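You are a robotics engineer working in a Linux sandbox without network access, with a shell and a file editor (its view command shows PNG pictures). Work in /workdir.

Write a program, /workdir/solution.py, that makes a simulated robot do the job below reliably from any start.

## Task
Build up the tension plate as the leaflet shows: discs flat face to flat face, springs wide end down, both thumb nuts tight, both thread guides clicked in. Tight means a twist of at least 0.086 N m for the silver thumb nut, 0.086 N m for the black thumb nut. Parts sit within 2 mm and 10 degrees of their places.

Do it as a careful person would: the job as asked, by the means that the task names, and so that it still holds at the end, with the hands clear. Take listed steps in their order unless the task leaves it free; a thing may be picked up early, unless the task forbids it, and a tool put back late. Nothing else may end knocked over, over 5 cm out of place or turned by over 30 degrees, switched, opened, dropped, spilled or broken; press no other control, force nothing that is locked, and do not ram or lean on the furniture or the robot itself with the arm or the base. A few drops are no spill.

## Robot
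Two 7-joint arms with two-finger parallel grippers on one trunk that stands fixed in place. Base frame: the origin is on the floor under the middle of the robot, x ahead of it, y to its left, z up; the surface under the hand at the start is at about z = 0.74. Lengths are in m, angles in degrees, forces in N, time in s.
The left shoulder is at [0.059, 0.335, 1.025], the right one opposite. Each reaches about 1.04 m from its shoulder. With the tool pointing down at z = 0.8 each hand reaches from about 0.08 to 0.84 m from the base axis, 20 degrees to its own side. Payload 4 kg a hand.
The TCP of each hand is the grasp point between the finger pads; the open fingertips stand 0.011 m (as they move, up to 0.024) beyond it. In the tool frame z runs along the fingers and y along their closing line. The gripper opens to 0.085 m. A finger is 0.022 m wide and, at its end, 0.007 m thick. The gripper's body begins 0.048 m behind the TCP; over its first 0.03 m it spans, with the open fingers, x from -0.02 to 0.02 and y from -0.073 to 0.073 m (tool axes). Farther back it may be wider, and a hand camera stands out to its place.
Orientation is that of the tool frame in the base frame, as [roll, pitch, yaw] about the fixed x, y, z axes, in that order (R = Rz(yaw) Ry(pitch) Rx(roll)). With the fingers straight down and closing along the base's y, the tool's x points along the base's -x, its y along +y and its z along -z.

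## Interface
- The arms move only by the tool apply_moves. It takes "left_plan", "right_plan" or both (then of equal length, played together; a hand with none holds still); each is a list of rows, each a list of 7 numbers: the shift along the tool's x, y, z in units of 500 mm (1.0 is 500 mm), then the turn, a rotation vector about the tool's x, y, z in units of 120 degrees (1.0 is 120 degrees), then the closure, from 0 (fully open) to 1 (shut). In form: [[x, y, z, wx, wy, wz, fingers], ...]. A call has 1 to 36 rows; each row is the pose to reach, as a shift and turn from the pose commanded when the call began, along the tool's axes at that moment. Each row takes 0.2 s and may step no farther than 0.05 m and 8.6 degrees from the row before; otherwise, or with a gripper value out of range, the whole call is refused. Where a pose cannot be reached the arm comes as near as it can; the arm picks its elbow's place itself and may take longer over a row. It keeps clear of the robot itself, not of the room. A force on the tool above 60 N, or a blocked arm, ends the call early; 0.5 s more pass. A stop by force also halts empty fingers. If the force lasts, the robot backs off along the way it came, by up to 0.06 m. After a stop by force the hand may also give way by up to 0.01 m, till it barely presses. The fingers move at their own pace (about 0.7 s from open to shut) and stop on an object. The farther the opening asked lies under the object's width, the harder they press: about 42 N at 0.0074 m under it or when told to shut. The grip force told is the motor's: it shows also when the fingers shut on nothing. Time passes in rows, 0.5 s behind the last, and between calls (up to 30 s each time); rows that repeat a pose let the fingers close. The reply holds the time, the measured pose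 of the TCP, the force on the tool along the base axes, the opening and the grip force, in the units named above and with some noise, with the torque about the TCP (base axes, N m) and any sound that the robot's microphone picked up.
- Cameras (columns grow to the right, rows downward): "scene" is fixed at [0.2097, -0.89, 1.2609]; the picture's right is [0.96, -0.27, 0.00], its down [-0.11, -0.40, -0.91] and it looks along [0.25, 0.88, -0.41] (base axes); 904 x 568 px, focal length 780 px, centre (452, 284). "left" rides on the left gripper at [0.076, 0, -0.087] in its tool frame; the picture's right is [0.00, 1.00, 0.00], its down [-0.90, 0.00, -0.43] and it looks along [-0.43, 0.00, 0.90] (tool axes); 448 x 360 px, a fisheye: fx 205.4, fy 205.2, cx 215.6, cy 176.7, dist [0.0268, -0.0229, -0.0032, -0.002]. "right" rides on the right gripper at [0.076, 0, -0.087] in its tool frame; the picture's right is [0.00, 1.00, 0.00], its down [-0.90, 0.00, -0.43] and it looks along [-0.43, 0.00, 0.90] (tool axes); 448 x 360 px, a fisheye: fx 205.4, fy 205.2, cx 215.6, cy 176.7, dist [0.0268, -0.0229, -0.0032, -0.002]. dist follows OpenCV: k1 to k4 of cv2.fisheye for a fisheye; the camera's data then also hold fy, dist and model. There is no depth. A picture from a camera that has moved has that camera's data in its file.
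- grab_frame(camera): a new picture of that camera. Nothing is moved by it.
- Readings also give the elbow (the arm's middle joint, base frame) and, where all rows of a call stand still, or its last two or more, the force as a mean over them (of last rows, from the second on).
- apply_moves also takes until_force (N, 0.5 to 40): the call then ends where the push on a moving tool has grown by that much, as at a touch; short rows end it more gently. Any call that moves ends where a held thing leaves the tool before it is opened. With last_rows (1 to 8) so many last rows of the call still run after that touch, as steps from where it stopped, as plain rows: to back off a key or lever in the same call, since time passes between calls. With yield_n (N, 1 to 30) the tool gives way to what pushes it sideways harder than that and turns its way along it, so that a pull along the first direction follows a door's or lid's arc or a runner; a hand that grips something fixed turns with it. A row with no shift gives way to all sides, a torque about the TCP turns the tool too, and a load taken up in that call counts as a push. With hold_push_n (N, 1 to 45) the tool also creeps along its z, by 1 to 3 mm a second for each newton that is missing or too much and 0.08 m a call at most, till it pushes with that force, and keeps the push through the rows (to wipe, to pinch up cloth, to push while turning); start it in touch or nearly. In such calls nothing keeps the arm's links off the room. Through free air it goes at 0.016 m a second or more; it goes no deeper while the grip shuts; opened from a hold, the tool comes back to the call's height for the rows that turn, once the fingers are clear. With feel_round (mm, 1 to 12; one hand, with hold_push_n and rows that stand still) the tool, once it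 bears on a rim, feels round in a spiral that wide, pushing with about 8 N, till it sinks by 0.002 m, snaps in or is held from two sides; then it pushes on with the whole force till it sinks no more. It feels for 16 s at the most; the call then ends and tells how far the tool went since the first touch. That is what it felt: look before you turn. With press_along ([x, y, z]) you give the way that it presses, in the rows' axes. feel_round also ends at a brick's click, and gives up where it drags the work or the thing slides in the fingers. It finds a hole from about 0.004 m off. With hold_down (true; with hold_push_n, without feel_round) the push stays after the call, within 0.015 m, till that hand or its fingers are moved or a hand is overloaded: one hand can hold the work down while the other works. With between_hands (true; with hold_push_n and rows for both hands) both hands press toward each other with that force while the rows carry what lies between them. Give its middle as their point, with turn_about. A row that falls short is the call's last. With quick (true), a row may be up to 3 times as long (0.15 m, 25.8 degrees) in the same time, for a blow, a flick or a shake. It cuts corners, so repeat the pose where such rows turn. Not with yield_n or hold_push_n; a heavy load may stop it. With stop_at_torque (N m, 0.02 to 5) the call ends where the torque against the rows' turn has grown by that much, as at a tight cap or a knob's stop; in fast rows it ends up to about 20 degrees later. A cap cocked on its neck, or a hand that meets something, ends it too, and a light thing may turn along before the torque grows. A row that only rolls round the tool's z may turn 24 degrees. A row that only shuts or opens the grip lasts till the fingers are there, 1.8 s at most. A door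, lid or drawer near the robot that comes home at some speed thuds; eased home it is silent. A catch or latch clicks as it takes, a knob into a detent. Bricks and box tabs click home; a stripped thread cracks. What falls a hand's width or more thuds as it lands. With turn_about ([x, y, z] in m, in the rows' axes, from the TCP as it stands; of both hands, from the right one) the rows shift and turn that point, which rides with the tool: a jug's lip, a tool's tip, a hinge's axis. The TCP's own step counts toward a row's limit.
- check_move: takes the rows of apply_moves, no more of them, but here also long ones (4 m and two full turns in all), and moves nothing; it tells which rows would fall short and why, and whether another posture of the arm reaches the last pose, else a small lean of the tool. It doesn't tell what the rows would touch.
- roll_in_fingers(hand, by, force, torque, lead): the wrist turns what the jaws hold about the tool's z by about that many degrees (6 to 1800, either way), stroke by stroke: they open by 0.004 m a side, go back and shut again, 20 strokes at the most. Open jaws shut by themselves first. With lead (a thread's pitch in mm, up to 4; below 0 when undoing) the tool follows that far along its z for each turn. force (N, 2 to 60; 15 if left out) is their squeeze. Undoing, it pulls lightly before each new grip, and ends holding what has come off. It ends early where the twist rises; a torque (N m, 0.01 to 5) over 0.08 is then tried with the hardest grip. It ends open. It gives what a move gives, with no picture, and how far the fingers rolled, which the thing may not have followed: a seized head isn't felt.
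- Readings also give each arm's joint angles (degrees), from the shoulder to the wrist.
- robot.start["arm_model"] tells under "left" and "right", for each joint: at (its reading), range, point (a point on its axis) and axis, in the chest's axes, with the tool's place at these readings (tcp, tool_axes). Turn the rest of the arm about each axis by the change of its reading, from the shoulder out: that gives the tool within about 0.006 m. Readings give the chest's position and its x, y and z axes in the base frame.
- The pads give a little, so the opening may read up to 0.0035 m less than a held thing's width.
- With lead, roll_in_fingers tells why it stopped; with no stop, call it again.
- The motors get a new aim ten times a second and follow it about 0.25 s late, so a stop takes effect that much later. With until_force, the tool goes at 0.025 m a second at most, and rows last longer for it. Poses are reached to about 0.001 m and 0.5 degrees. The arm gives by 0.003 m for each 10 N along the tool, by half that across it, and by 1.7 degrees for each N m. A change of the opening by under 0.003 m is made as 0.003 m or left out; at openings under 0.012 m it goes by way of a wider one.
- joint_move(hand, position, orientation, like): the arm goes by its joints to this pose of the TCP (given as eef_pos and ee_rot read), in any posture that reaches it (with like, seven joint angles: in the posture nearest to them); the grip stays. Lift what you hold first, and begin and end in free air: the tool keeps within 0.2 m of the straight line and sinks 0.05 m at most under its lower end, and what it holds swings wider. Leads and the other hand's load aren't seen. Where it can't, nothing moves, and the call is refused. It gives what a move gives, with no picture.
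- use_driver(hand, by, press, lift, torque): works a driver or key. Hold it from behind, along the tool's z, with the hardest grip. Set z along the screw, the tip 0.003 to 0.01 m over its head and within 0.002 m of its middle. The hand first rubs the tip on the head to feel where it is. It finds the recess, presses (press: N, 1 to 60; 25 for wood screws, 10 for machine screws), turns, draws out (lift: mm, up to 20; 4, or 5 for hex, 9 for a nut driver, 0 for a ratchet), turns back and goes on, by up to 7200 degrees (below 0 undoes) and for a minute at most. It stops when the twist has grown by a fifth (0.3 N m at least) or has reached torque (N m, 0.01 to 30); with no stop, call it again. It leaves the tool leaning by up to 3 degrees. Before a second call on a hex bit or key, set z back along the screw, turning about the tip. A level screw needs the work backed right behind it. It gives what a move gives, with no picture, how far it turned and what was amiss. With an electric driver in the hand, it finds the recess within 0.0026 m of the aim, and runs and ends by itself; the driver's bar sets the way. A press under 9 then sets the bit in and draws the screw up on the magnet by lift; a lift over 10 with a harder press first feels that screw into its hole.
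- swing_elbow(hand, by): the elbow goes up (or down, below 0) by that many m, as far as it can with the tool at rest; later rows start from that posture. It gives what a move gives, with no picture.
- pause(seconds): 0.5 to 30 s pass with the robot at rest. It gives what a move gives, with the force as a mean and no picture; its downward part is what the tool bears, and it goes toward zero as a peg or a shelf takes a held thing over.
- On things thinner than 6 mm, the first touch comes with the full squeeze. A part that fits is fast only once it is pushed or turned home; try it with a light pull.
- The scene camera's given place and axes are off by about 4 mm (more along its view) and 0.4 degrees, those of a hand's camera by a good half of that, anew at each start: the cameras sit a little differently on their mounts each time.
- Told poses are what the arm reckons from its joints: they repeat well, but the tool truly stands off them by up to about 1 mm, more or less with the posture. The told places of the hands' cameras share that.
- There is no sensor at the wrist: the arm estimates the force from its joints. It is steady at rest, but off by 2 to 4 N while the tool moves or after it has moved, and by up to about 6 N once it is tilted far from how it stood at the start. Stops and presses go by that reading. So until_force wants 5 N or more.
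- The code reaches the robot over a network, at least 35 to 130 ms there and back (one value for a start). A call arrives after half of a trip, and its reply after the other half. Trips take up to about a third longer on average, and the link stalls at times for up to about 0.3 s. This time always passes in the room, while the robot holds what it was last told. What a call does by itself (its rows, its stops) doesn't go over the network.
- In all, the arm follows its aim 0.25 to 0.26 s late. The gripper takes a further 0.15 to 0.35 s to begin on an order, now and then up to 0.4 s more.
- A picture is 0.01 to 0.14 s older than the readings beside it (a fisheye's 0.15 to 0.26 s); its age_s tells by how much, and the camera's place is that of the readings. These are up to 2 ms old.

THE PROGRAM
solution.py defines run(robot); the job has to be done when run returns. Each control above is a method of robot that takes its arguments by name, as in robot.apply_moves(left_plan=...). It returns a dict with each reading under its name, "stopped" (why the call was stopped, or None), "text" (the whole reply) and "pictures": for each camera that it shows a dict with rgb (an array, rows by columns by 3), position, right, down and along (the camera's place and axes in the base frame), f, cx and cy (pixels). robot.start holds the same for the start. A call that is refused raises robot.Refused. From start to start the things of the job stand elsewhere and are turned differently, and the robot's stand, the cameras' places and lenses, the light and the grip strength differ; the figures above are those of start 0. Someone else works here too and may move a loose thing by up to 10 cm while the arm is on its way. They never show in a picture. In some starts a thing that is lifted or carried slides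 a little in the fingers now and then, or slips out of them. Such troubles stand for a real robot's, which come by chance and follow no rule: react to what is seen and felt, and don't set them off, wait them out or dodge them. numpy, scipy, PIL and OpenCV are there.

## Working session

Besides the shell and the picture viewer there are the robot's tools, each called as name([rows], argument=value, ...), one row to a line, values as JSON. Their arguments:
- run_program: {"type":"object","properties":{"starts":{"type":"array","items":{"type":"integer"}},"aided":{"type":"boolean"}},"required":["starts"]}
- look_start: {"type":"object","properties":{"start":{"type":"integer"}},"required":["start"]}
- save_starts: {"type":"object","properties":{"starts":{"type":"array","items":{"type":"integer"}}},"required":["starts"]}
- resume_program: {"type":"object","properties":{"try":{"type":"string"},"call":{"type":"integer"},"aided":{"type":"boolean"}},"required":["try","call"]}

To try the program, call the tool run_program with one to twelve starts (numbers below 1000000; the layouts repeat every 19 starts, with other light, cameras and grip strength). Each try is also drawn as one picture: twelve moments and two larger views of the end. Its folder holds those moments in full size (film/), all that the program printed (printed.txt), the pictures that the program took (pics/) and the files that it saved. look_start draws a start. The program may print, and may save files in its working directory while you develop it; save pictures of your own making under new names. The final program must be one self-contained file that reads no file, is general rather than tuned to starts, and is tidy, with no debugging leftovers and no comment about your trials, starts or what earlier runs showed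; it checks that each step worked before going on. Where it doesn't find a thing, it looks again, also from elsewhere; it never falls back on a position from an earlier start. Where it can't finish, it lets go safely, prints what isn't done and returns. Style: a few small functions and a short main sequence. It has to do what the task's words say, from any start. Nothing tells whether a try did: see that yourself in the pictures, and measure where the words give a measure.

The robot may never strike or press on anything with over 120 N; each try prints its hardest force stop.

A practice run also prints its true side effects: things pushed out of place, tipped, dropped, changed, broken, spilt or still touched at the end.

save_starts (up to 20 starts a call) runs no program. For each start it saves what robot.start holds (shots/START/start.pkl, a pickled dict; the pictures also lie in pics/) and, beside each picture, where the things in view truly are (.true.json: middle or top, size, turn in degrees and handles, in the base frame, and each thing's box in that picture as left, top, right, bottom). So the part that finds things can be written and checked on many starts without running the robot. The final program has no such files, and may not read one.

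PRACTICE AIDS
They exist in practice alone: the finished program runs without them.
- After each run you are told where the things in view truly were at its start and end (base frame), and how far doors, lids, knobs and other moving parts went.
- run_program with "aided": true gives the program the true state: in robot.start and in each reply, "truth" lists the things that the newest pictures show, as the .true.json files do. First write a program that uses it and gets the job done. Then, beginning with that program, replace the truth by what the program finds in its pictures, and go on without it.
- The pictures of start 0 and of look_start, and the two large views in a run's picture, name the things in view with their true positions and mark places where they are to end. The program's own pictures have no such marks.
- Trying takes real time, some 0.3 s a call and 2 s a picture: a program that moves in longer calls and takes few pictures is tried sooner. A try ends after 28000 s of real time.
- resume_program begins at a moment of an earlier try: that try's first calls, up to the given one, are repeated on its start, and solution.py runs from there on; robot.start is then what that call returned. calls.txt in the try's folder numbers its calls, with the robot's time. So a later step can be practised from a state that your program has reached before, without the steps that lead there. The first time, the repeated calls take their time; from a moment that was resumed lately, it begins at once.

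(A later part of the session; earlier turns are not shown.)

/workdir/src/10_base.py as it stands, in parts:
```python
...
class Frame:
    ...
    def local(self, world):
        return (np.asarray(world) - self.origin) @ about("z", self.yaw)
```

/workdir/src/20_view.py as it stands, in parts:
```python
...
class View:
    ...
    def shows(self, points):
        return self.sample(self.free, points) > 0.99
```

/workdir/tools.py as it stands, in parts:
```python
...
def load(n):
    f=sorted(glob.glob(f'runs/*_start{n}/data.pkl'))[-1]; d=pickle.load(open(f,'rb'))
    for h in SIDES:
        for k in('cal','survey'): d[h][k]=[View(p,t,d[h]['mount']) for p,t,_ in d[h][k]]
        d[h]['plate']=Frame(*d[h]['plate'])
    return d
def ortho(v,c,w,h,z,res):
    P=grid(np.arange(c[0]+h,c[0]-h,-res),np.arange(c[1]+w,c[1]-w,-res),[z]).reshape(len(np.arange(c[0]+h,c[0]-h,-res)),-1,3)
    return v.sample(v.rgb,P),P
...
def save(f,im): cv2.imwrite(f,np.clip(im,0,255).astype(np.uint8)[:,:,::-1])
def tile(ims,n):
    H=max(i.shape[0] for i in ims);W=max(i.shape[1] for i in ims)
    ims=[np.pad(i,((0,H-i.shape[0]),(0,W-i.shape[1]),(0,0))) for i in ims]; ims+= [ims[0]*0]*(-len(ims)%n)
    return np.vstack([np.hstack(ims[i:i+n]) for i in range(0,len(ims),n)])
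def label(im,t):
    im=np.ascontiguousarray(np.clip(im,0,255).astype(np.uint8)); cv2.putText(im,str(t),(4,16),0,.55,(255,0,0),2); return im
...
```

View /workdir/v/a.png

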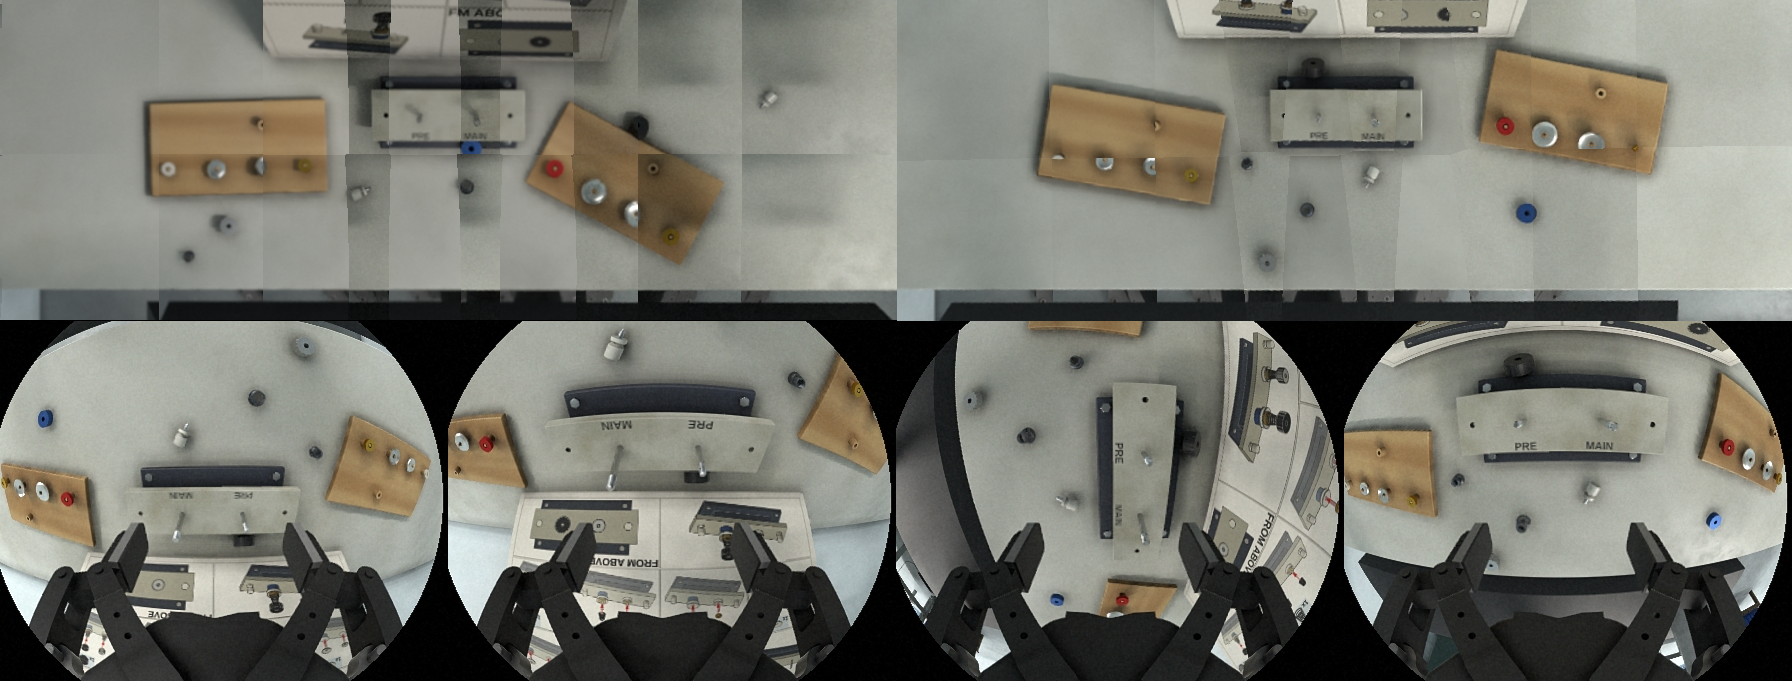

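run_program(starts=[0,1,2,3,4,6,7,8,9], aided=true)

```text
start 0: the program ran to its end; ended at 94 s after 84 calls; force stops 0; side effects: none; picture: runs/006_start0/film.png
truly, at the start (base frame, m): white felt washer middle [0.369, 0.244, 0.762], turned 93.0 degrees; small tension disc middle [0.372, 0.188, 0.759], turned 93.0 degrees; small tension disc middle [0.375, 0.132, 0.762], turned 93.0 degrees; small spring seat middle [0.378, 0.076, 0.762], turned 93.0 degrees; small beehive spring middle [0.5, 0.238, 0.747], turned -151.0 degrees; blue spacer barrel middle [0.647, -0.376, 0.745], turned -175.0 degrees; red felt washer middle [0.369, -0.13, 0.762], turned 115.0 degrees; large tension disc middle [0.393, -0.181, 0.759], turned 115.0 degrees; large tension disc middle [0.416, -0.232, 0.762], turned 115.0 degrees; large spring seat middle [0.44, -0.282, 0.762], turned 115.0 degrees; large beehive spring middle [0.619, -0.293, 0.749], turned -65.0 degrees; silver thumb nut middle [0.562, 0.316, 0.748], turned -129.0 degrees; thread guide middle [0.611, 0.309, 0.747], turned -135.0 degrees; black thumb nut middle [0.565, -0.181, 0.748], turned 149.0 degrees; thread guide middle [0.567, -0.094, 0.755], turned -104.0 degrees; peg board middle [0.404, 0.162, 0.752], turned -87.0 degrees
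truly, at the end (base frame, m): white felt washer middle [0.369, 0.244, 0.762], turned 93.0 degrees; small tension disc middle [0.372, 0.188, 0.759], turned 93.0 degrees; small tension disc middle [0.375, 0.132, 0.762], turned 93.0 degrees; small spring seat middle [0.378, 0.076, 0.762], turned 93.0 degrees; small beehive spring middle [0.5, 0.238, 0.747], turned -151.0 degrees; blue spacer barrel middle [0.647, -0.376, 0.745], turned -175.0 degrees; red felt washer middle [0.369, -0.13, 0.762], turned 115.0 degrees; large tension disc middle [0.393, -0.181, 0.759], turned 115.0 degrees; large tension disc middle [0.416, -0.232, 0.762], turned 115.0 degrees; large spring seat middle [0.44, -0.282, 0.762], turned 115.0 degrees; large beehive spring middle [0.619, -0.293, 0.749], turned -65.0 degrees; silver thumb nut middle [0.562, 0.316, 0.748], turned -129.0 degrees; thread guide middle [0.611, 0.309, 0.747], turned -135.0 degrees; black thumb nut middle [0.565, -0.181, 0.748], turned 149.0 degrees; peg board middle [0.432, -0.194, 0.752], turned -65.0 degrees; peg board middle [0.404, 0.162, 0.752], turned -87.0 degrees

start 1: the program ran to its end; ended at 96 s after 84 calls; force stops 0; side effects: none; picture: runs/006_start1/film.png
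truly, at the start (base frame, m): white felt washer middle [0.405, 0.416, 0.762], turned 101.0 degrees; small tension disc middle [0.416, 0.361, 0.759], turned 101.0 degrees; small tension disc middle [0.426, 0.306, 0.762], turned 101.0 degrees; small spring seat middle [0.436, 0.251, 0.762], turned 101.0 degrees; small beehive spring middle [0.33, 0.265, 0.747], turned -5.0 degrees; blue spacer barrel middle [0.384, 0.065, 0.745], turned 41.0 degrees; red felt washer middle [0.42, -0.11, 0.762], turned 92.0 degrees; large tension disc middle [0.422, -0.166, 0.759], turned 92.0 degrees; large tension disc middle [0.424, -0.222, 0.762], turned 92.0 degrees; large spring seat middle [0.426, -0.278, 0.762], turned 92.0 degrees; large beehive spring middle [0.599, -0.317, 0.749], turned -44.0 degrees; silver thumb nut middle [0.323, 0.054, 0.748], turned 60.0 degrees; thread guide middle [0.361, 0.132, 0.747], turned 104.0 degrees; black thumb nut middle [0.355, -0.211, 0.748], turned 108.0 degrees; thread guide middle [0.319, -0.069, 0.747], turned 7.0 degrees; leaflet middle [0.62, 0.048, 0.887], turned -86.0 degrees
truly, at the end (base frame, m): white felt washer middle [0.405, 0.416, 0.762], turned 101.0 degrees; small tension disc middle [0.416, 0.361, 0.759], turned 101.0 degrees; small tension disc middle [0.426, 0.306, 0.762], turned 101.0 degrees; small spring seat middle [0.436, 0.251, 0.762], turned 101.0 degrees; small beehive spring middle [0.33, 0.265, 0.747], turned -5.0 degrees; blue spacer barrel middle [0.384, 0.065, 0.745], turned 41.0 degrees; red felt washer middle [0.42, -0.11, 0.762], turned 92.0 degrees; large tension disc middle [0.422, -0.166, 0.759], turned 92.0 degrees; large tension disc middle [0.424, -0.222, 0.762], turned 92.0 degrees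; large spring seat middle [0.426, -0.278, 0.762], turned 92.0 degrees; large beehive spring middle [0.599, -0.317, 0.749], turned -44.0 degrees; silver thumb nut middle [0.323, 0.054, 0.748], turned 60.0 degrees; thread guide middle [0.361, 0.132, 0.747], turned 104.0 degrees; black thumb nut middle [0.355, -0.211, 0.748], turned 108.0 degrees; thread guide middle [0.319, -0.069, 0.747], turned 7.0 degrees; peg board middle [0.45, 0.339, 0.752], turned -79.0 degrees

start 2: the program ran to its end; ended at 91 s after 84 calls; force stops 0; side effects: none; picture: runs/006_start2/film.png
truly, at the start (base frame, m): white felt washer middle [0.372, 0.318, 0.762], turned 80.0 degrees; small tension disc middle [0.362, 0.263, 0.759], turned 80.0 degrees; small tension disc middle [0.352, 0.208, 0.762], turned 80.0 degrees; small spring seat middle [0.343, 0.153, 0.762], turned 80.0 degrees; small beehive spring middle [0.502, 0.313, 0.747], turned -139.0 degrees; blue spacer barrel middle [0.382, -0.069, 0.745], turned -148.0 degrees; red felt washer middle [0.436, -0.174, 0.762], turned 93.0 degrees; large tension disc middle [0.439, -0.23, 0.759], turned 93.0 degrees; large tension disc middle [0.443, -0.286, 0.762], turned 93.0 degrees; large spring seat middle [0.446, -0.342, 0.762], turned 93.0 degrees; large beehive spring middle [0.375, -0.222, 0.749], turned 8.0 degrees; silver thumb nut middle [0.429, 0.443, 0.748], turned 150.0 degrees; thread guide middle [0.351, -0.02, 0.747], turned -155.0 degrees; black thumb nut middle [0.29, -0.162, 0.748], turned -104.0 degrees; thread guide middle [0.374, -0.149, 0.747], turned -4.0 degrees; leaflet middle [0.622, -0.056, 0.887], turned -90.0 degrees
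truly, at the end (base frame, m): white felt washer middle [0.372, 0.318, 0.762], turned 80.0 degrees; small tension disc middle [0.362, 0.263, 0.759], turned 80.0 degrees; small tension disc middle [0.352, 0.208, 0.762], turned 80.0 degrees; small spring seat middle [0.343, 0.153, 0.762], turned 80.0 degrees; small beehive spring middle [0.502, 0.313, 0.747], turned -139.0 degrees; blue spacer barrel middle [0.382, -0.069, 0.745], turned -148.0 degrees; red felt washer middle [0.436, -0.174, 0.762], turned 93.0 degrees; large tension disc middle [0.439, -0.23, 0.759], turned 93.0 degrees; large tension disc middle [0.443, -0.286, 0.762], turned 93.0 degrees; large spring seat middle [0.446, -0.342, 0.762], turned 93.0 degrees; large beehive spring middle [0.375, -0.222, 0.749], turned 8.0 degrees; silver thumb nut middle [0.429, 0.443, 0.748], turned 150.0 degrees; thread guide middle [0.351, -0.02, 0.747], turned -155.0 degrees; black thumb nut middle [0.29, -0.162, 0.748], turned -104.0 degrees; thread guide middle [0.374, -0.149, 0.747], turned -4.0 degrees; peg board middle [0.387, 0.23, 0.752], turned -100.0 degrees

start 3: the program ran to its end; ended at 95 s after 84 calls; force stops 0; side effects: none; picture: runs/006_start3/film.png
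truly, at the start (base frame, m): white felt washer middle [0.498, 0.333, 0.762], turned 86.0 degrees; small tension disc middle [0.493, 0.277, 0.759], turned 86.0 degrees; small tension disc middle [0.489, 0.222, 0.762], turned 86.0 degrees; small spring seat middle [0.485, 0.166, 0.762], turned 86.0 degrees; small beehive spring middle [0.343, 0.018, 0.747], turned -120.0 degrees; blue spacer barrel middle [0.373, -0.351, 0.745], turned -174.0 degrees; red felt washer middle [0.445, -0.216, 0.762], turned 90.0 degrees; large tension disc middle [0.445, -0.272, 0.759], turned 90.0 degrees; large tension disc middle [0.445, -0.328, 0.762], turned 90.0 degrees; large spring seat middle [0.445, -0.384, 0.762], turned 90.0 degrees; large beehive spring middle [0.667, -0.395, 0.749], turned -59.0 degrees; silver thumb nut middle [0.444, 0.054, 0.748], turned 157.0 degrees; thread guide middle [0.496, 0.025, 0.755], turned -91.0 degrees; black thumb nut middle [0.577, -0.255, 0.748], turned -160.0 degrees; thread guide middle [0.605, -0.471, 0.747], turned -177.0 degrees; peg board middle [0.475, -0.3, 0.752], turned -90.0 degrees
truly, at the end (base frame, m): white felt washer middle [0.498, 0.333, 0.762], turned 86.0 degrees; small tension disc middle [0.493, 0.277, 0.759], turned 86.0 degrees; small tension disc middle [0.489, 0.222, 0.762], turned 86.0 degrees; small spring seat middle [0.485, 0.166, 0.762], turned 86.0 degrees; small beehive spring middle [0.343, 0.018, 0.747], turned -120.0 degrees; blue spacer barrel middle [0.373, -0.351, 0.745], turned -174.0 degrees; red felt washer middle [0.445, -0.216, 0.762], turned 90.0 degrees; large tension disc middle [0.445, -0.272, 0.759], turned 90.0 degrees; large tension disc middle [0.445, -0.328, 0.762], turned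 90.0 degrees; large spring seat middle [0.445, -0.384, 0.762], turned 90.0 degrees; large beehive spring middle [0.667, -0.395, 0.749], turned -59.0 degrees; silver thumb nut middle [0.444, 0.054, 0.748], turned 157.0 degrees; thread guide middle [0.496, 0.025, 0.755], turned -91.0 degrees; black thumb nut middle [0.577, -0.255, 0.748], turned -160.0 degrees; thread guide middle [0.605, -0.471, 0.747], turned -177.0 degrees; peg board middle [0.475, -0.3, 0.752], turned -90.0 degrees

start 4: the program ran to its end; ended at 109 s after 84 calls; force stops 0; side effects: none; picture: runs/006_start4/film.png
truly, at the start (base frame, m): white felt washer middle [0.442, 0.41, 0.762], turned 85.0 degrees; small tension disc middle [0.437, 0.354, 0.759], turned 85.0 degrees; small tension disc middle [0.433, 0.298, 0.762], turned 85.0 degrees; small spring seat middle [0.428, 0.242, 0.762], turned 85.0 degrees; small beehive spring middle [0.485, 0.243, 0.757], turned 144.0 degrees; blue spacer barrel middle [0.331, -0.241, 0.745], turned 135.0 degrees; red felt washer middle [0.395, -0.116, 0.762], turned 90.0 degrees; large tension disc middle [0.395, -0.172, 0.759], turned 90.0 degrees; large tension disc middle [0.395, -0.228, 0.762], turned 90.0 degrees; large spring seat middle [0.395, -0.284, 0.762], turned 90.0 degrees; large beehive spring middle [0.456, -0.391, 0.749], turned 8.0 degrees; silver thumb nut middle [0.366, 0.319, 0.748], turned -152.0 degrees; thread guide middle [0.515, 0.394, 0.756], turned -178.0 degrees; black thumb nut middle [0.52, -0.376, 0.748], turned 145.0 degrees; thread guide middle [0.353, -0.052, 0.747], turned 57.0 degrees; peg board middle [0.465, 0.324, 0.752], turned -95.0 degrees
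truly, at the end (base frame, m): white felt washer middle [0.442, 0.41, 0.762], turned 85.0 degrees; small tension disc middle [0.437, 0.354, 0.759], turned 85.0 degrees; small tension disc middle [0.433, 0.298, 0.762], turned 85.0 degrees; small spring seat middle [0.428, 0.242, 0.762], turned 85.0 degrees; small beehive spring middle [0.485, 0.243, 0.757], turned 144.0 degrees; blue spacer barrel middle [0.331, -0.241, 0.745], turned 135.0 degrees; red felt washer middle [0.395, -0.116, 0.762], turned 90.0 degrees; large tension disc middle [0.395, -0.172, 0.759], turned 90.0 degrees; large tension disc middle [0.395, -0.228, 0.762], turned 90.0 degrees; large spring seat middle [0.395, -0.284, 0.762], turned 90.0 degrees; large beehive spring middle [0.456, -0.391, 0.749], turned 8.0 degrees; silver thumb nut middle [0.366, 0.319, 0.748], turned -152.0 degrees; thread guide middle [0.515, 0.394, 0.756], turned -178.0 degrees; black thumb nut middle [0.52, -0.376, 0.748], turned 145.0 degrees; thread guide middle [0.353, -0.052, 0.747], turned 57.0 degrees; peg board middle [0.465, 0.324, 0.752], turned -95.0 degrees

start 6: the program ran to its end; ended at 100 s after 84 calls; force stops 0; side effects: none; picture: runs/006_start6/film.png
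truly, at the start (base frame, m): white felt washer middle [0.493, 0.313, 0.762], turned 103.0 degrees; small tension disc middle [0.506, 0.258, 0.759], turned 103.0 degrees; small tension disc middle [0.519, 0.204, 0.762], turned 103.0 degrees; small spring seat middle [0.532, 0.149, 0.762], turned 103.0 degrees; blue spacer barrel middle [0.627, -0.344, 0.745], turned -112.0 degrees; red felt washer middle [0.499, -0.204, 0.762], turned 90.0 degrees; large tension disc middle [0.499, -0.26, 0.759], turned 90.0 degrees; large tension disc middle [0.499, -0.316, 0.762], turned 90.0 degrees; large spring seat middle [0.499, -0.372, 0.762], turned 90.0 degrees; large beehive spring middle [0.582, -0.138, 0.749], turned -155.0 degrees; silver thumb nut middle [0.413, 0.097, 0.748], turned -166.0 degrees; thread guide middle [0.491, 0.067, 0.747], turned -35.0 degrees; black thumb nut middle [0.417, -0.288, 0.748], turned -23.0 degrees; thread guide middle [0.4, -0.016, 0.747], turned -24.0 degrees; peg board middle [0.542, 0.238, 0.752], turned -77.0 degrees; peg board middle [0.529, -0.288, 0.752], turned -90.0 degrees
truly, at the end (base frame, m): white felt washer middle [0.493, 0.313, 0.762], turned 103.0 degrees; small tension disc middle [0.506, 0.258, 0.759], turned 103.0 degrees; small tension disc middle [0.519, 0.204, 0.762], turned 103.0 degrees; small spring seat middle [0.532, 0.149, 0.762], turned 103.0 degrees; small beehive spring middle [0.579, 0.316, 0.757], turned 138.0 degrees; blue spacer barrel middle [0.627, -0.344, 0.745], turned -112.0 degrees; red felt washer middle [0.499, -0.204, 0.762], turned 90.0 degrees; large tension disc middle [0.499, -0.26, 0.759], turned 90.0 degrees; large tension disc middle [0.499, -0.316, 0.762], turned 90.0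 degrees; large spring seat middle [0.499, -0.372, 0.762], turned 90.0 degrees; large beehive spring middle [0.582, -0.138, 0.749], turned -155.0 degrees; silver thumb nut middle [0.413, 0.097, 0.748], turned -166.0 degrees; thread guide middle [0.491, 0.067, 0.747], turned -35.0 degrees; black thumb nut middle [0.417, -0.288, 0.748], turned -23.0 degrees; thread guide middle [0.4, -0.016, 0.747], turned -24.0 degrees; peg board middle [0.529, -0.288, 0.752], turned -90.0 degrees

start 7: the program ran to its end; ended at 92 s after 84 calls; force stops 0; side effects: none; picture: runs/006_start7/film.png
truly, at the start (base frame, m): white felt washer middle [0.421, 0.306, 0.762], turned 85.0 degrees; small tension disc middle [0.417, 0.25, 0.759], turned 85.0 degrees; small tension disc middle [0.412, 0.195, 0.762], turned 85.0 degrees; small spring seat middle [0.408, 0.139, 0.762], turned 85.0 degrees; small beehive spring middle [0.574, 0.071, 0.747], turned -83.0 degrees; blue spacer barrel middle [0.386, -0.432, 0.745], turned -66.0 degrees; red felt washer middle [0.381, -0.133, 0.762], turned 95.0 degrees; large tension disc middle [0.387, -0.189, 0.759], turned 95.0 degrees; large tension disc middle [0.392, -0.244, 0.762], turned 95.0 degrees; large spring seat middle [0.397, -0.3, 0.762], turned 95.0 degrees; large beehive spring middle [0.608, -0.483, 0.749], turned -94.0 degrees; silver thumb nut middle [0.46, 0.066, 0.748], turned -151.0 degrees; thread guide middle [0.448, -0.044, 0.747], turned 135.0 degrees; black thumb nut middle [0.344, -0.376, 0.748], turned -131.0 degrees; thread guide middle [0.577, -0.31, 0.747], turned 72.0 degrees; peg board middle [0.419, -0.214, 0.752], turned -85.0 degrees
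truly, at the end (base frame, m): white felt washer middle [0.421, 0.306, 0.762], turned 85.0 degrees; small tension disc middle [0.417, 0.25, 0.759], turned 85.0 degrees; small tension disc middle [0.412, 0.195, 0.762], turned 85.0 degrees; small spring seat middle [0.408, 0.139, 0.762], turned 85.0 degrees; small beehive spring middle [0.574, 0.071, 0.747], turned -83.0 degrees; blue spacer barrel middle [0.386, -0.432, 0.745], turned -66.0 degrees; red felt washer middle [0.381, -0.133, 0.762], turned 95.0 degrees; large tension disc middle [0.387, -0.189, 0.759], turned 95.0 degrees; large tension disc middle [0.392, -0.244, 0.762], turned 95.0 degrees; large spring seat middle [0.397, -0.3, 0.762], turned 95.0 degrees; large beehive spring middle [0.608, -0.483, 0.749], turned -94.0 degrees; silver thumb nut middle [0.46, 0.066, 0.748], turned -151.0 degrees; thread guide middle [0.448, -0.044, 0.747], turned 135.0 degrees; black thumb nut middle [0.344, -0.376, 0.748], turned -131.0 degrees; thread guide middle [0.577, -0.31, 0.747], turned 72.0 degrees; peg board middle [0.419, -0.214, 0.752], turned -85.0 degrees

start 8: the program ran to its end; ended at 111 s after 84 calls; force stops 0; side effects: none; picture: runs/006_start8/film.png
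truly, at the start (base frame, m): white felt washer middle [0.366, 0.408, 0.762], turned 109.0 degrees; small tension disc middle [0.384, 0.355, 0.759], turned 109.0 degrees; small tension disc middle [0.403, 0.302, 0.762], turned 109.0 degrees; small spring seat middle [0.421, 0.249, 0.762], turned 109.0 degrees; small beehive spring middle [0.593, 0.401, 0.747], turned 106.0 degrees; blue spacer barrel middle [0.404, 0.136, 0.745], turned 62.0 degrees; red felt washer middle [0.391, -0.077, 0.762], turned 78.0 degrees; large tension disc middle [0.38, -0.132, 0.759], turned 78.0 degrees; large tension disc middle [0.369, -0.187, 0.762], turned 78.0 degrees; large spring seat middle [0.358, -0.242, 0.762], turned 78.0 degrees; large beehive spring middle [0.369, -0.319, 0.749], turned 42.0 degrees; silver thumb nut middle [0.572, 0.096, 0.756], turned -147.0 degrees; thread guide middle [0.551, 0.35, 0.747], turned 171.0 degrees; black thumb nut middle [0.36, 0.016, 0.748], turned 179.0 degrees; thread guide middle [0.624, -0.167, 0.747], turned -90.0 degrees; peg board middle [0.404, -0.166, 0.752], turned -102.0 degrees
truly, at the end (base frame, m): white felt washer middle [0.366, 0.408, 0.762], turned 109.0 degrees; small tension disc middle [0.384, 0.355, 0.759], turned 109.0 degrees; small tension disc middle [0.403, 0.302, 0.762], turned 109.0 degrees; small spring seat middle [0.421, 0.249, 0.762], turned 109.0 degrees; small beehive spring middle [0.593, 0.401, 0.747], turned 106.0 degrees; blue spacer barrel middle [0.404, 0.136, 0.745], turned 62.0 degrees; red felt washer middle [0.391, -0.077, 0.762], turned 78.0 degrees; large tension disc middle [0.38, -0.132, 0.759], turned 78.0 degrees; large tension disc middle [0.369, -0.187, 0.762], turned 78.0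 degrees; large spring seat middle [0.358, -0.242, 0.762], turned 78.0 degrees; large beehive spring middle [0.369, -0.319, 0.749], turned 42.0 degrees; silver thumb nut middle [0.572, 0.096, 0.756], turned -147.0 degrees; thread guide middle [0.551, 0.35, 0.747], turned 171.0 degrees; black thumb nut middle [0.36, 0.016, 0.748], turned 179.0 degrees; thread guide middle [0.624, -0.167, 0.747], turned -90.0 degrees; peg board middle [0.422, 0.338, 0.752], turned -71.0 degrees

start 9: the program ran to its end; ended at 96 s after 84 calls; force stops 0; side effects: none; picture: runs/006_start9/film.png
truly, at the start (base frame, m): white felt washer middle [0.543, 0.307, 0.762], turned 89.0 degrees; small tension disc middle [0.541, 0.251, 0.759], turned 89.0 degrees; small tension disc middle [0.54, 0.195, 0.762], turned 89.0 degrees; small spring seat middle [0.538, 0.139, 0.762], turned 89.0 degrees; small beehive spring middle [0.443, 0.207, 0.747], turned -105.0 degrees; blue spacer barrel middle [0.483, -0.169, 0.745], turned -38.0 degrees; red felt washer middle [0.52, -0.227, 0.762], turned 89.0 degrees; large tension disc middle [0.519, -0.283, 0.759], turned 89.0 degrees; large tension disc middle [0.518, -0.339, 0.762], turned 89.0 degrees; large spring seat middle [0.517, -0.395, 0.762], turned 89.0 degrees; large beehive spring middle [0.421, -0.2, 0.749], turned 1.0 degrees; silver thumb nut middle [0.64, -0.101, 0.748], turned 39.0 degrees; thread guide middle [0.542, -0.086, 0.755], turned -82.0 degrees; black thumb nut middle [0.454, -0.439, 0.748], turned -114.0 degrees; thread guide middle [0.443, -0.081, 0.747], turned 20.0 degrees; peg board middle [0.571, 0.222, 0.752], turned -91.0 degrees
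truly, at the end (base frame, m): white felt washer middle [0.543, 0.307, 0.762], turned 89.0 degrees; small tension disc middle [0.541, 0.251, 0.759], turned 89.0 degrees; small tension disc middle [0.54, 0.195, 0.762], turned 89.0 degrees; small spring seat middle [0.538, 0.139, 0.762], turned 89.0 degrees; small beehive spring middle [0.443, 0.207, 0.747], turned -105.0 degrees; blue spacer barrel middle [0.483, -0.169, 0.745], turned -38.0 degrees; red felt washer middle [0.52, -0.227, 0.762], turned 89.0 degrees; large tension disc middle [0.519, -0.283, 0.759], turned 89.0 degrees; large tension disc middle [0.518, -0.339, 0.762], turned 89.0 degrees; large spring seat middle [0.517, -0.395, 0.762], turned 89.0 degrees; large beehive spring middle [0.421, -0.2, 0.749], turned 1.0 degrees; silver thumb nut middle [0.64, -0.101, 0.748], turned 39.0 degrees; thread guide middle [0.542, -0.086, 0.755], turned -82.0 degrees; black thumb nut middle [0.454, -0.439, 0.748], turned -114.0 degrees; thread guide middle [0.443, -0.081, 0.747], turned 20.0 degrees; peg board middle [0.548, -0.312, 0.752], turned -91.0 degrees
```

run_program(starts=[10,11,12,13,14,15,16,17], aided=true)

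```text
start 10: the program ran to its end; ended at 94 s after 84 calls; force stops 0; side effects: none; picture: runs/007_start10/film.png
truly, at the start (base frame, m): white felt washer middle [0.437, 0.316, 0.762], turned 80.0 degrees; small tension disc middle [0.427, 0.261, 0.759], turned 80.0 degrees; small tension disc middle [0.418, 0.206, 0.762], turned 80.0 degrees; small spring seat middle [0.408, 0.151, 0.762], turned 80.0 degrees; small beehive spring middle [0.348, 0.27, 0.747], turned -109.0 degrees; blue spacer barrel middle [0.609, -0.256, 0.745], turned 141.0 degrees; red felt washer middle [0.395, -0.166, 0.762], turned 90.0 degrees; large tension disc middle [0.395, -0.222, 0.759], turned 90.0 degrees; large tension disc middle [0.395, -0.278, 0.762], turned 90.0 degrees; large spring seat middle [0.395, -0.334, 0.762], turned 90.0 degrees; large beehive spring middle [0.338, -0.296, 0.749], turned 155.0 degrees; silver thumb nut middle [0.288, 0.112, 0.748], turned -6.0 degrees; thread guide middle [0.441, 0.141, 0.756], turned 92.0 degrees; black thumb nut middle [0.493, -0.169, 0.751], turned -38.0 degrees; thread guide middle [0.297, -0.204, 0.747], turned 156.0 degrees; leaflet middle [0.613, 0.012, 0.887], turned -92.0 degrees
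truly, at the end (base frame, m): white felt washer middle [0.437, 0.316, 0.762], turned 80.0 degrees; small tension disc middle [0.427, 0.261, 0.759], turned 80.0 degrees; small tension disc middle [0.418, 0.206, 0.762], turned 80.0 degrees; small spring seat middle [0.408, 0.151, 0.762], turned 80.0 degrees; small beehive spring middle [0.348, 0.27, 0.747], turned -109.0 degrees; blue spacer barrel middle [0.609, -0.256, 0.745], turned 141.0 degrees; red felt washer middle [0.395, -0.166, 0.762], turned 90.0 degrees; large tension disc middle [0.395, -0.222, 0.759], turned 90.0 degrees; large tension disc middle [0.395, -0.278, 0.762], turned 90.0 degrees; large spring seat middle [0.395, -0.334, 0.762], turned 90.0 degrees; large beehive spring middle [0.338, -0.296, 0.749], turned 155.0 degrees; silver thumb nut middle [0.288, 0.112, 0.748], turned -6.0 degrees; thread guide middle [0.441, 0.141, 0.756], turned 92.0 degrees; black thumb nut middle [0.493, -0.169, 0.751], turned -38.0 degrees; thread guide middle [0.297, -0.204, 0.747], turned 156.0 degrees; peg board middle [0.425, -0.25, 0.752], turned -90.0 degrees

start 11: the program ran to its end; ended at 92 s after 84 calls; force stops 0; side effects: none; picture: runs/007_start11/film.png
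truly, at the start (base frame, m): white felt washer middle [0.395, 0.284, 0.762], turned 90.0 degrees; small tension disc middle [0.395, 0.228, 0.759], turned 90.0 degrees; small tension disc middle [0.395, 0.172, 0.762], turned 90.0 degrees; small spring seat middle [0.395, 0.116, 0.762], turned 90.0 degrees; small beehive spring middle [0.596, 0.245, 0.747], turned -59.0 degrees; blue spacer barrel middle [0.295, -0.367, 0.745], turned -144.0 degrees; red felt washer middle [0.373, -0.197, 0.762], turned 99.0 degrees; large tension disc middle [0.382, -0.253, 0.759], turned 99.0 degrees; large tension disc middle [0.391, -0.308, 0.762], turned 99.0 degrees; large spring seat middle [0.4, -0.363, 0.762], turned 99.0 degrees; large beehive spring middle [0.329, -0.022, 0.749], turned 8.0 degrees; silver thumb nut middle [0.297, 0.169, 0.748], turned -49.0 degrees; thread guide middle [0.562, -0.051, 0.746], turned -51.0 degrees; black thumb nut middle [0.382, -0.039, 0.748], turned 162.0 degrees; thread guide middle [0.63, -0.3, 0.747], turned 159.0 degrees; leaflet middle [0.634, -0.05, 0.887], turned -90.0 degrees
truly, at the end (base frame, m): white felt washer middle [0.395, 0.284, 0.762], turned 90.0 degrees; small tension disc middle [0.395, 0.228, 0.759], turned 90.0 degrees; small tension disc middle [0.395, 0.172, 0.762], turned 90.0 degrees; small spring seat middle [0.395, 0.116, 0.762], turned 90.0 degrees; small beehive spring middle [0.596, 0.245, 0.747], turned -59.0 degrees; blue spacer barrel middle [0.295, -0.367, 0.745], turned -144.0 degrees; red felt washer middle [0.373, -0.197, 0.762], turned 99.0 degrees; large tension disc middle [0.382, -0.253, 0.759], turned 99.0 degrees; large tension disc middle [0.391, -0.308, 0.762], turned 99.0 degrees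; large spring seat middle [0.4, -0.363, 0.762], turned 99.0 degrees; large beehive spring middle [0.329, -0.022, 0.749], turned 8.0 degrees; silver thumb nut middle [0.297, 0.169, 0.748], turned -49.0 degrees; thread guide middle [0.562, -0.051, 0.746], turned -51.0 degrees; black thumb nut middle [0.382, -0.039, 0.748], turned 162.0 degrees; thread guide middle [0.63, -0.3, 0.747], turned 159.0 degrees; peg board middle [0.416, -0.276, 0.752], turned -81.0 degrees

start 12: the program ran to its end; ended at 94 s after 84 calls; force stops 0; side effects: none; picture: runs/007_start12/film.png
truly, at the start (base frame, m): white felt washer middle [0.389, 0.302, 0.762], turned 99.0 degrees; small tension disc middle [0.398, 0.247, 0.759], turned 99.0 degrees; small tension disc middle [0.407, 0.192, 0.762], turned 99.0 degrees; small spring seat middle [0.416, 0.136, 0.762], turned 99.0 degrees; small beehive spring middle [0.453, 0.381, 0.747], turned -39.0 degrees; blue spacer barrel middle [0.358, -0.185, 0.745], turned -169.0 degrees; red felt washer middle [0.47, -0.22, 0.762], turned 92.0 degrees; large tension disc middle [0.472, -0.276, 0.759], turned 92.0 degrees; large tension disc middle [0.473, -0.332, 0.762], turned 92.0 degrees; large spring seat middle [0.475, -0.388, 0.762], turned 92.0 degrees; large beehive spring middle [0.514, -0.161, 0.749], turned 2.0 degrees; silver thumb nut middle [0.404, -0.144, 0.748], turned 35.0 degrees; thread guide middle [0.397, -0.097, 0.747], turned -15.0 degrees; black thumb nut middle [0.362, -0.287, 0.748], turned 168.0 degrees; thread guide middle [0.389, -0.374, 0.747], turned -101.0 degrees; peg board middle [0.502, -0.303, 0.752], turned -88.0 degrees
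truly, at the end (base frame, m): small tension disc middle [0.407, 0.192, 0.762], turned 99.0 degrees; small spring seat middle [0.416, 0.136, 0.762], turned 99.0 degrees; small beehive spring middle [0.453, 0.381, 0.747], turned -39.0 degrees; blue spacer barrel middle [0.358, -0.185, 0.745], turned -169.0 degrees; red felt washer middle [0.47, -0.22, 0.762], turned 92.0 degrees; large tension disc middle [0.472, -0.276, 0.759], turned 92.0 degrees; large tension disc middle [0.473, -0.332, 0.762], turned 92.0 degrees; large spring seat middle [0.475, -0.388, 0.762], turned 92.0 degrees; large beehive spring middle [0.514, -0.161, 0.749], turned 2.0 degrees; silver thumb nut middle [0.404, -0.144, 0.748], turned 35.0 degrees; thread guide middle [0.397, -0.097, 0.747], turned -15.0 degrees; black thumb nut middle [0.362, -0.287, 0.748], turned 168.0 degrees; thread guide middle [0.389, -0.374, 0.747], turned -101.0 degrees; peg board middle [0.432, 0.224, 0.752], turned -81.0 degrees; peg board middle [0.502, -0.303, 0.752], turned -88.0 degrees

start 13: the program ran to its end; ended at 98 s after 84 calls; force stops 0; side effects: none; picture: runs/007_start13/film.png
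truly, at the start (base frame, m): white felt washer middle [0.468, 0.28, 0.762], turned 69.0 degrees; small tension disc middle [0.448, 0.228, 0.759], turned 69.0 degrees; small tension disc middle [0.428, 0.175, 0.762], turned 69.0 degrees; small spring seat middle [0.408, 0.123, 0.762], turned 69.0 degrees; small beehive spring middle [0.379, -0.064, 0.747], turned -148.0 degrees; blue spacer barrel middle [0.615, -0.435, 0.745], turned 128.0 degrees; red felt washer middle [0.445, -0.216, 0.762], turned 90.0 degrees; large tension disc middle [0.445, -0.272, 0.759], turned 90.0 degrees; large tension disc middle [0.445, -0.328, 0.762], turned 90.0 degrees; large spring seat middle [0.445, -0.384, 0.762], turned 90.0 degrees; large beehive spring middle [0.447, -0.096, 0.749], turned 43.0 degrees; silver thumb nut middle [0.429, -0.004, 0.748], turned 108.0 degrees; thread guide middle [0.631, 0.377, 0.747], turned 150.0 degrees; black thumb nut middle [0.6, -0.294, 0.748], turned -3.0 degrees; thread guide middle [0.341, 0.046, 0.747], turned 117.0 degrees; peg board middle [0.466, 0.191, 0.752], turned -111.0 degrees
truly, at the end (base frame, m): white felt washer middle [0.468, 0.28, 0.762], turned 69.0 degrees; small tension disc middle [0.448, 0.228, 0.759], turned 69.0 degrees; small tension disc middle [0.428, 0.175, 0.762], turned 69.0 degrees; small spring seat middle [0.408, 0.123, 0.762], turned 69.0 degrees; small beehive spring middle [0.379, -0.064, 0.747], turned -148.0 degrees; blue spacer barrel middle [0.615, -0.435, 0.745], turned 128.0 degrees; red felt washer middle [0.445, -0.216, 0.762], turned 90.0 degrees; large tension disc middle [0.445, -0.272, 0.759], turned 90.0 degrees; large tension disc middle [0.445, -0.328, 0.762], turned 90.0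 degrees; large spring seat middle [0.445, -0.384, 0.762], turned 90.0 degrees; large beehive spring middle [0.447, -0.096, 0.749], turned 43.0 degrees; silver thumb nut middle [0.429, -0.004, 0.748], turned 108.0 degrees; thread guide middle [0.631, 0.377, 0.747], turned 150.0 degrees; black thumb nut middle [0.6, -0.294, 0.748], turned -3.0 degrees; thread guide middle [0.341, 0.046, 0.747], turned 117.0 degrees; peg board middle [0.475, -0.3, 0.752], turned -90.0 degrees

start 14: the program ran to its end; ended at 93 s after 84 calls; force stops 0; side effects: none; picture: runs/007_start14/film.png
truly, at the start (base frame, m): white felt washer middle [0.376, 0.394, 0.762], turned 90.0 degrees; small tension disc middle [0.377, 0.338, 0.759], turned 90.0 degrees; small tension disc middle [0.377, 0.282, 0.762], turned 90.0 degrees; small spring seat middle [0.377, 0.226, 0.762], turned 90.0 degrees; small beehive spring middle [0.283, 0.284, 0.747], turned 144.0 degrees; blue spacer barrel middle [0.328, -0.01, 0.745], turned -65.0 degrees; red felt washer middle [0.299, -0.144, 0.762], turned 104.0 degrees; large tension disc middle [0.313, -0.199, 0.759], turned 104.0 degrees; large tension disc middle [0.327, -0.253, 0.762], turned 104.0 degrees; large spring seat middle [0.341, -0.307, 0.762], turned 104.0 degrees; large beehive spring middle [0.416, -0.37, 0.749], turned -7.0 degrees; silver thumb nut middle [0.443, 0.168, 0.748], turned -109.0 degrees; thread guide middle [0.357, 0.097, 0.747], turned 100.0 degrees; black thumb nut middle [0.337, 0.164, 0.748], turned 141.0 degrees; thread guide middle [0.3, 0.045, 0.747], turned 10.0 degrees; leaflet middle [0.556, 0.061, 0.887], turned -90.0 degrees
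truly, at the end (base frame, m): white felt washer middle [0.376, 0.394, 0.762], turned 90.0 degrees; small tension disc middle [0.377, 0.338, 0.759], turned 90.0 degrees; small tension disc middle [0.377, 0.282, 0.762], turned 90.0 degrees; small spring seat middle [0.377, 0.226, 0.762], turned 90.0 degrees; small beehive spring middle [0.283, 0.284, 0.747], turned 144.0 degrees; blue spacer barrel middle [0.328, -0.01, 0.745], turned -65.0 degrees; red felt washer middle [0.299, -0.144, 0.762], turned 104.0 degrees; large tension disc middle [0.313, -0.199, 0.759], turned 104.0 degrees; large tension disc middle [0.327, -0.253, 0.762], turned 104.0 degrees; large spring seat middle [0.341, -0.307, 0.762], turned 104.0 degrees; large beehive spring middle [0.416, -0.37, 0.749], turned -7.0 degrees; silver thumb nut middle [0.443, 0.168, 0.748], turned -109.0 degrees; thread guide middle [0.357, 0.097, 0.747], turned 100.0 degrees; black thumb nut middle [0.337, 0.164, 0.748], turned 141.0 degrees; thread guide middle [0.3, 0.045, 0.747], turned 10.0 degrees; peg board middle [0.407, 0.31, 0.752], turned -90.0 degrees

start 15: the program ran to its end; ended at 95 s after 84 calls; force stops 0; side effects: none; picture: runs/007_start15/film.png
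truly, at the start (base frame, m): white felt washer middle [0.448, 0.222, 0.762], turned 88.0 degrees; small tension disc middle [0.447, 0.166, 0.759], turned 88.0 degrees; small tension disc middle [0.445, 0.11, 0.762], turned 88.0 degrees; small spring seat middle [0.443, 0.054, 0.762], turned 88.0 degrees; small beehive spring middle [0.354, -0.044, 0.747], turned 122.0 degrees; blue spacer barrel middle [0.431, -0.108, 0.745], turned -143.0 degrees; red felt washer middle [0.46, -0.248, 0.762], turned 95.0 degrees; large tension disc middle [0.464, -0.304, 0.759], turned 95.0 degrees; large tension disc middle [0.469, -0.36, 0.762], turned 95.0 degrees; large spring seat middle [0.473, -0.416, 0.762], turned 95.0 degrees; silver thumb nut middle [0.573, -0.04, 0.756], turned 172.0 degrees; thread guide middle [0.559, 0.295, 0.747], turned -92.0 degrees; black thumb nut middle [0.596, -0.488, 0.748], turned 91.0 degrees; thread guide middle [0.407, -0.48, 0.747], turned -23.0 degrees; peg board middle [0.476, 0.137, 0.752], turned -92.0 degrees; leaflet middle [0.669, -0.045, 0.887], turned -92.0 degrees
truly, at the end (base frame, m): white felt washer middle [0.448, 0.222, 0.762], turned 88.0 degrees; small tension disc middle [0.447, 0.166, 0.759], turned 88.0 degrees; small tension disc middle [0.445, 0.11, 0.762], turned 88.0 degrees; small spring seat middle [0.443, 0.054, 0.762], turned 88.0 degrees; small beehive spring middle [0.354, -0.044, 0.747], turned 122.0 degrees; blue spacer barrel middle [0.431, -0.108, 0.745], turned -143.0 degrees; red felt washer middle [0.46, -0.248, 0.762], turned 95.0 degrees; large tension disc middle [0.464, -0.304, 0.759], turned 95.0 degrees; large tension disc middle [0.469, -0.36, 0.762], turned 95.0 degrees; large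 spring seat middle [0.473, -0.416, 0.762], turned 95.0 degrees; large beehive spring middle [0.566, -0.162, 0.757], turned 1.0 degrees; silver thumb nut middle [0.573, -0.04, 0.756], turned 172.0 degrees; thread guide middle [0.559, 0.295, 0.747], turned -92.0 degrees; black thumb nut middle [0.596, -0.488, 0.748], turned 91.0 degrees; thread guide middle [0.407, -0.48, 0.747], turned -23.0 degrees; peg board middle [0.496, -0.33, 0.752], turned -85.0 degrees

start 16: the program ran to its end; ended at 92 s after 84 calls; force stops 0; side effects: none; picture: runs/007_start16/film.png
truly, at the start (base frame, m): white felt washer middle [0.328, 0.3, 0.762], turned 100.0 degrees; small tension disc middle [0.338, 0.245, 0.759], turned 100.0 degrees; small tension disc middle [0.347, 0.19, 0.762], turned 100.0 degrees; small spring seat middle [0.357, 0.135, 0.762], turned 100.0 degrees; blue spacer barrel middle [0.55, -0.306, 0.745], turned 15.0 degrees; red felt washer middle [0.368, -0.266, 0.762], turned 106.0 degrees; large tension disc middle [0.384, -0.32, 0.759], turned 106.0 degrees; large tension disc middle [0.399, -0.374, 0.762], turned 106.0 degrees; large spring seat middle [0.414, -0.428, 0.762], turned 106.0 degrees; large beehive spring middle [0.331, -0.041, 0.749], turned 29.0 degrees; silver thumb nut middle [0.582, 0.213, 0.748], turned 10.0 degrees; thread guide middle [0.436, -0.18, 0.747], turned 50.0 degrees; black thumb nut middle [0.413, 0.034, 0.748], turned -42.0 degrees; thread guide middle [0.295, 0.019, 0.747], turned -129.0 degrees; leaflet middle [0.634, -0.05, 0.887], turned -90.0 degrees; peg board middle [0.42, -0.339, 0.752], turned -74.0 degrees
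truly, at the end (base frame, m): white felt washer middle [0.328, 0.3, 0.762], turned 100.0 degrees; small tension disc middle [0.338, 0.245, 0.759], turned 100.0 degrees; small tension disc middle [0.347, 0.19, 0.762], turned 100.0 degrees; small spring seat middle [0.357, 0.135, 0.762], turned 100.0 degrees; blue spacer barrel middle [0.55, -0.306, 0.745], turned 15.0 degrees; red felt washer middle [0.368, -0.266, 0.762], turned 106.0 degrees; large tension disc middle [0.384, -0.32, 0.759], turned 106.0 degrees; large tension disc middle [0.399, -0.374, 0.762], turned 106.0 degrees; large spring seat middle [0.414, -0.428, 0.762], turned 106.0 degrees; large beehive spring middle [0.331, -0.041, 0.749], turned 29.0 degrees; silver thumb nut middle [0.582, 0.213, 0.748], turned 10.0 degrees; thread guide middle [0.436, -0.18, 0.747], turned 50.0 degrees; black thumb nut middle [0.413, 0.034, 0.748], turned -42.0 degrees; thread guide middle [0.295, 0.019, 0.747], turned -129.0 degrees; peg board middle [0.42, -0.339, 0.752], turned -74.0 degrees; peg board middle [0.372, 0.223, 0.752], turned -80.0 degrees

start 17: the program ran to its end; ended at 91 s after 84 calls; force stops 0; side effects: none; picture: runs/007_start17/film.png
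truly, at the start (base frame, m): white felt washer middle [0.448, 0.373, 0.762], turned 97.0 degrees; small tension disc middle [0.455, 0.318, 0.759], turned 97.0 degrees; small tension disc middle [0.461, 0.262, 0.762], turned 97.0 degrees; small spring seat middle [0.468, 0.207, 0.762], turned 97.0 degrees; small beehive spring middle [0.624, 0.245, 0.747], turned -161.0 degrees; blue spacer barrel middle [0.531, -0.218, 0.745], turned 4.0 degrees; red felt washer middle [0.363, -0.093, 0.762], turned 94.0 degrees; large tension disc middle [0.367, -0.149, 0.759], turned 94.0 degrees; large tension disc middle [0.371, -0.205, 0.762], turned 94.0 degrees; large spring seat middle [0.375, -0.26, 0.762], turned 94.0 degrees; large beehive spring middle [0.578, 0.131, 0.749], turned 123.0 degrees; silver thumb nut middle [0.472, 0.072, 0.75], turned 88.0 degrees; thread guide middle [0.502, 0.144, 0.747], turned 52.0 degrees; black thumb nut middle [0.532, -0.296, 0.748], turned -71.0 degrees; thread guide middle [0.543, -0.138, 0.747], turned 60.0 degrees; leaflet middle [0.684, 0.0, 0.887], turned -90.0 degrees
truly, at the end (base frame, m): white felt washer middle [0.448, 0.373, 0.762], turned 97.0 degrees; small tension disc middle [0.455, 0.318, 0.759], turned 97.0 degrees; small tension disc middle [0.461, 0.262, 0.762], turned 97.0 degrees; small spring seat middle [0.468, 0.207, 0.762], turned 97.0 degrees; small beehive spring middle [0.624, 0.245, 0.747], turned -161.0 degrees; blue spacer barrel middle [0.531, -0.218, 0.745], turned 4.0 degrees; red felt washer middle [0.363, -0.093, 0.762], turned 94.0 degrees; large tension disc middle [0.367, -0.149, 0.759], turned 94.0 degrees; large tension disc middle [0.371, -0.205, 0.762], turned 94.0 degrees; large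 spring seat middle [0.375, -0.26, 0.762], turned 94.0 degrees; large beehive spring middle [0.578, 0.131, 0.749], turned 123.0 degrees; silver thumb nut middle [0.472, 0.072, 0.75], turned 88.0 degrees; thread guide middle [0.502, 0.144, 0.747], turned 52.0 degrees; black thumb nut middle [0.532, -0.296, 0.748], turned -71.0 degrees; thread guide middle [0.543, -0.138, 0.747], turned 60.0 degrees; peg board middle [0.488, 0.294, 0.752], turned -83.0 degrees
```

```bash
cd /workdir; python3 -c "
from tools import *
ims=[]
for n in range(19):
    d=load(n); p=d['left']['plate']; q=d['right']['plate']
    lea=[t for t in d['truth'] if t['name']=='leaflet']
    print(n,p.origin*1000,round(p.yaw,2),q.origin*1000,round(q.yaw,2),len(d['truth']),[(np.round((np.array(t['centre'])-p.origin)*1000)[:2],t['yaw']) for t in lea][:1])
    V=d['left']['survey']+d['right']['survey']+d['left']['cal']+d['right']['cal']
    for t in d['truth']:
        if t['name'] in('peg board','leaflet') or 'disc' in t['name'] or 'felt' in t['name'] or 'seat' in t['name']: continue
        c=np.array(t['centre']); l=p.local(c)
        if abs(t['foot_top_z'][0]-.74)>.0005 or (abs(l[0])<.075 and abs(l[1])<.13) :
            sc=[(-(c-v.eye)[2]/((c-v.eye)**2).sum()*v.shows(c[None])[0]*(1 if abs(l[1])>.12 or (v.eye-c)[0]*l[0]>0 else .1)) for v in V]; v=V[int(np.argmax(sc))]
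            ims.append(label(ortho(v,c,.04,.04,c[2],.00027)[0],f\"{n} {t['name'][:8]} t{t['tilt']} {l[0]*1000:.0f},{l[1]*1000:.0f},{l[2]*1000:.0f}\"))
save('v/a.png',tile(ims,6))
"
```

```text
0 [529.1822 -49.6845 738.9435] 0.01 [529.6341 -49.5154 741.2395] 0.19 20 [(array([155.,  -0.]), -90.0)]
1 [479.0962  49.7324 739.831 ] -0.04 [479.5915  49.7511 741.13  ] 0.07 18 [(array([141.,  -2.]), -86.0)]
2 [479.6757  -0.4126 739.4728] 0.14 [479.6939  -0.2927 740.9043] 0.05 18 [(array([142., -56.]), -90.0)]
3 [531.0629 -49.8542 739.1057] -0.0 [530.0578 -49.7575 741.2864] -0.05 18 [(array([153.,  -0.]), -90.0)]
4 [480.3547  49.2967 739.3208] -0.07 [480.3075  49.4097 741.6696] 0.16 18 [(array([139., -77.]), -87.0)]
5 [429.425   99.1005 739.3012] -0.13 [429.7571  99.562  740.5433] 0.07 18 [(array([128.,  11.]), -91.0)]
6 [579.4305   0.4622 738.9675] 0.11 [579.6564   0.2713 741.1858] 0.07 18 [(array([132.,  36.]), -92.0)]
7 [530.3856 -50.346  738.8796] 0.03 [530.5619 -50.1066 741.2506] 0.05 18 [(array([154.,   0.]), -90.0)]
8 [529.0526 100.9212 739.3351] 0.21 [529.4194  99.7782 740.9796] 0.02 18 [(array([155.,  -1.]), -90.0)]
9 [580.8025 -50.1901 738.2766] -0.43 [579.9057 -50.0024 740.767 ] 0.1 18 [(array([153.,   0.]), -90.0)]
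10 [480.6517  -0.1517 739.3971] -0.12 [480.264   -0.2262 740.6455] -0.01 18 [(array([132.,  12.]), -92.0)]
11 [480.0333 -49.8219 739.4434] -0.03 [480.1859 -49.9668 741.3944] -0.03 18 [(array([154.,  -0.]), -90.0)]
12 [529.9838 -50.4063 739.4718] -0.07 [530.1923 -51.089  741.3761] -0.12 18 [(array([134.,   3.]), -85.0)]
13 [531.1275 -50.5287 739.7504] -0.03 [530.6282 -50.3744 741.2394] -0.04 18 [(array([132.,  22.]), -94.0)]
14 [430.5568  49.8116 739.3899] -0.05 [431.1594  50.5558 740.9234] 0.08 18 [(array([125.,  11.]), -90.0)]
15 [529.7165 -99.141  739.0916] -0.01 [529.7709 -99.2259 741.1559] 0.07 18 [(array([139.,  54.]), -92.0)]
16 [479.2298 -50.1568 739.6188] -0.1 [479.6511 -50.1201 741.2327] -0.05 18 [(array([155.,   0.]), -90.0)]
17 [530.1132  -0.5249 739.6759] -0.07 [530.3151  -0.7263 741.4631] 0.06 20 [(array([154.,   1.]), -90.0)]
18 [429.662  -49.4689 738.9959] 0.12 [430.1213 -49.6225 741.1984] 0.19 18 [(array([154.,  -1.]), -90.0)]
```

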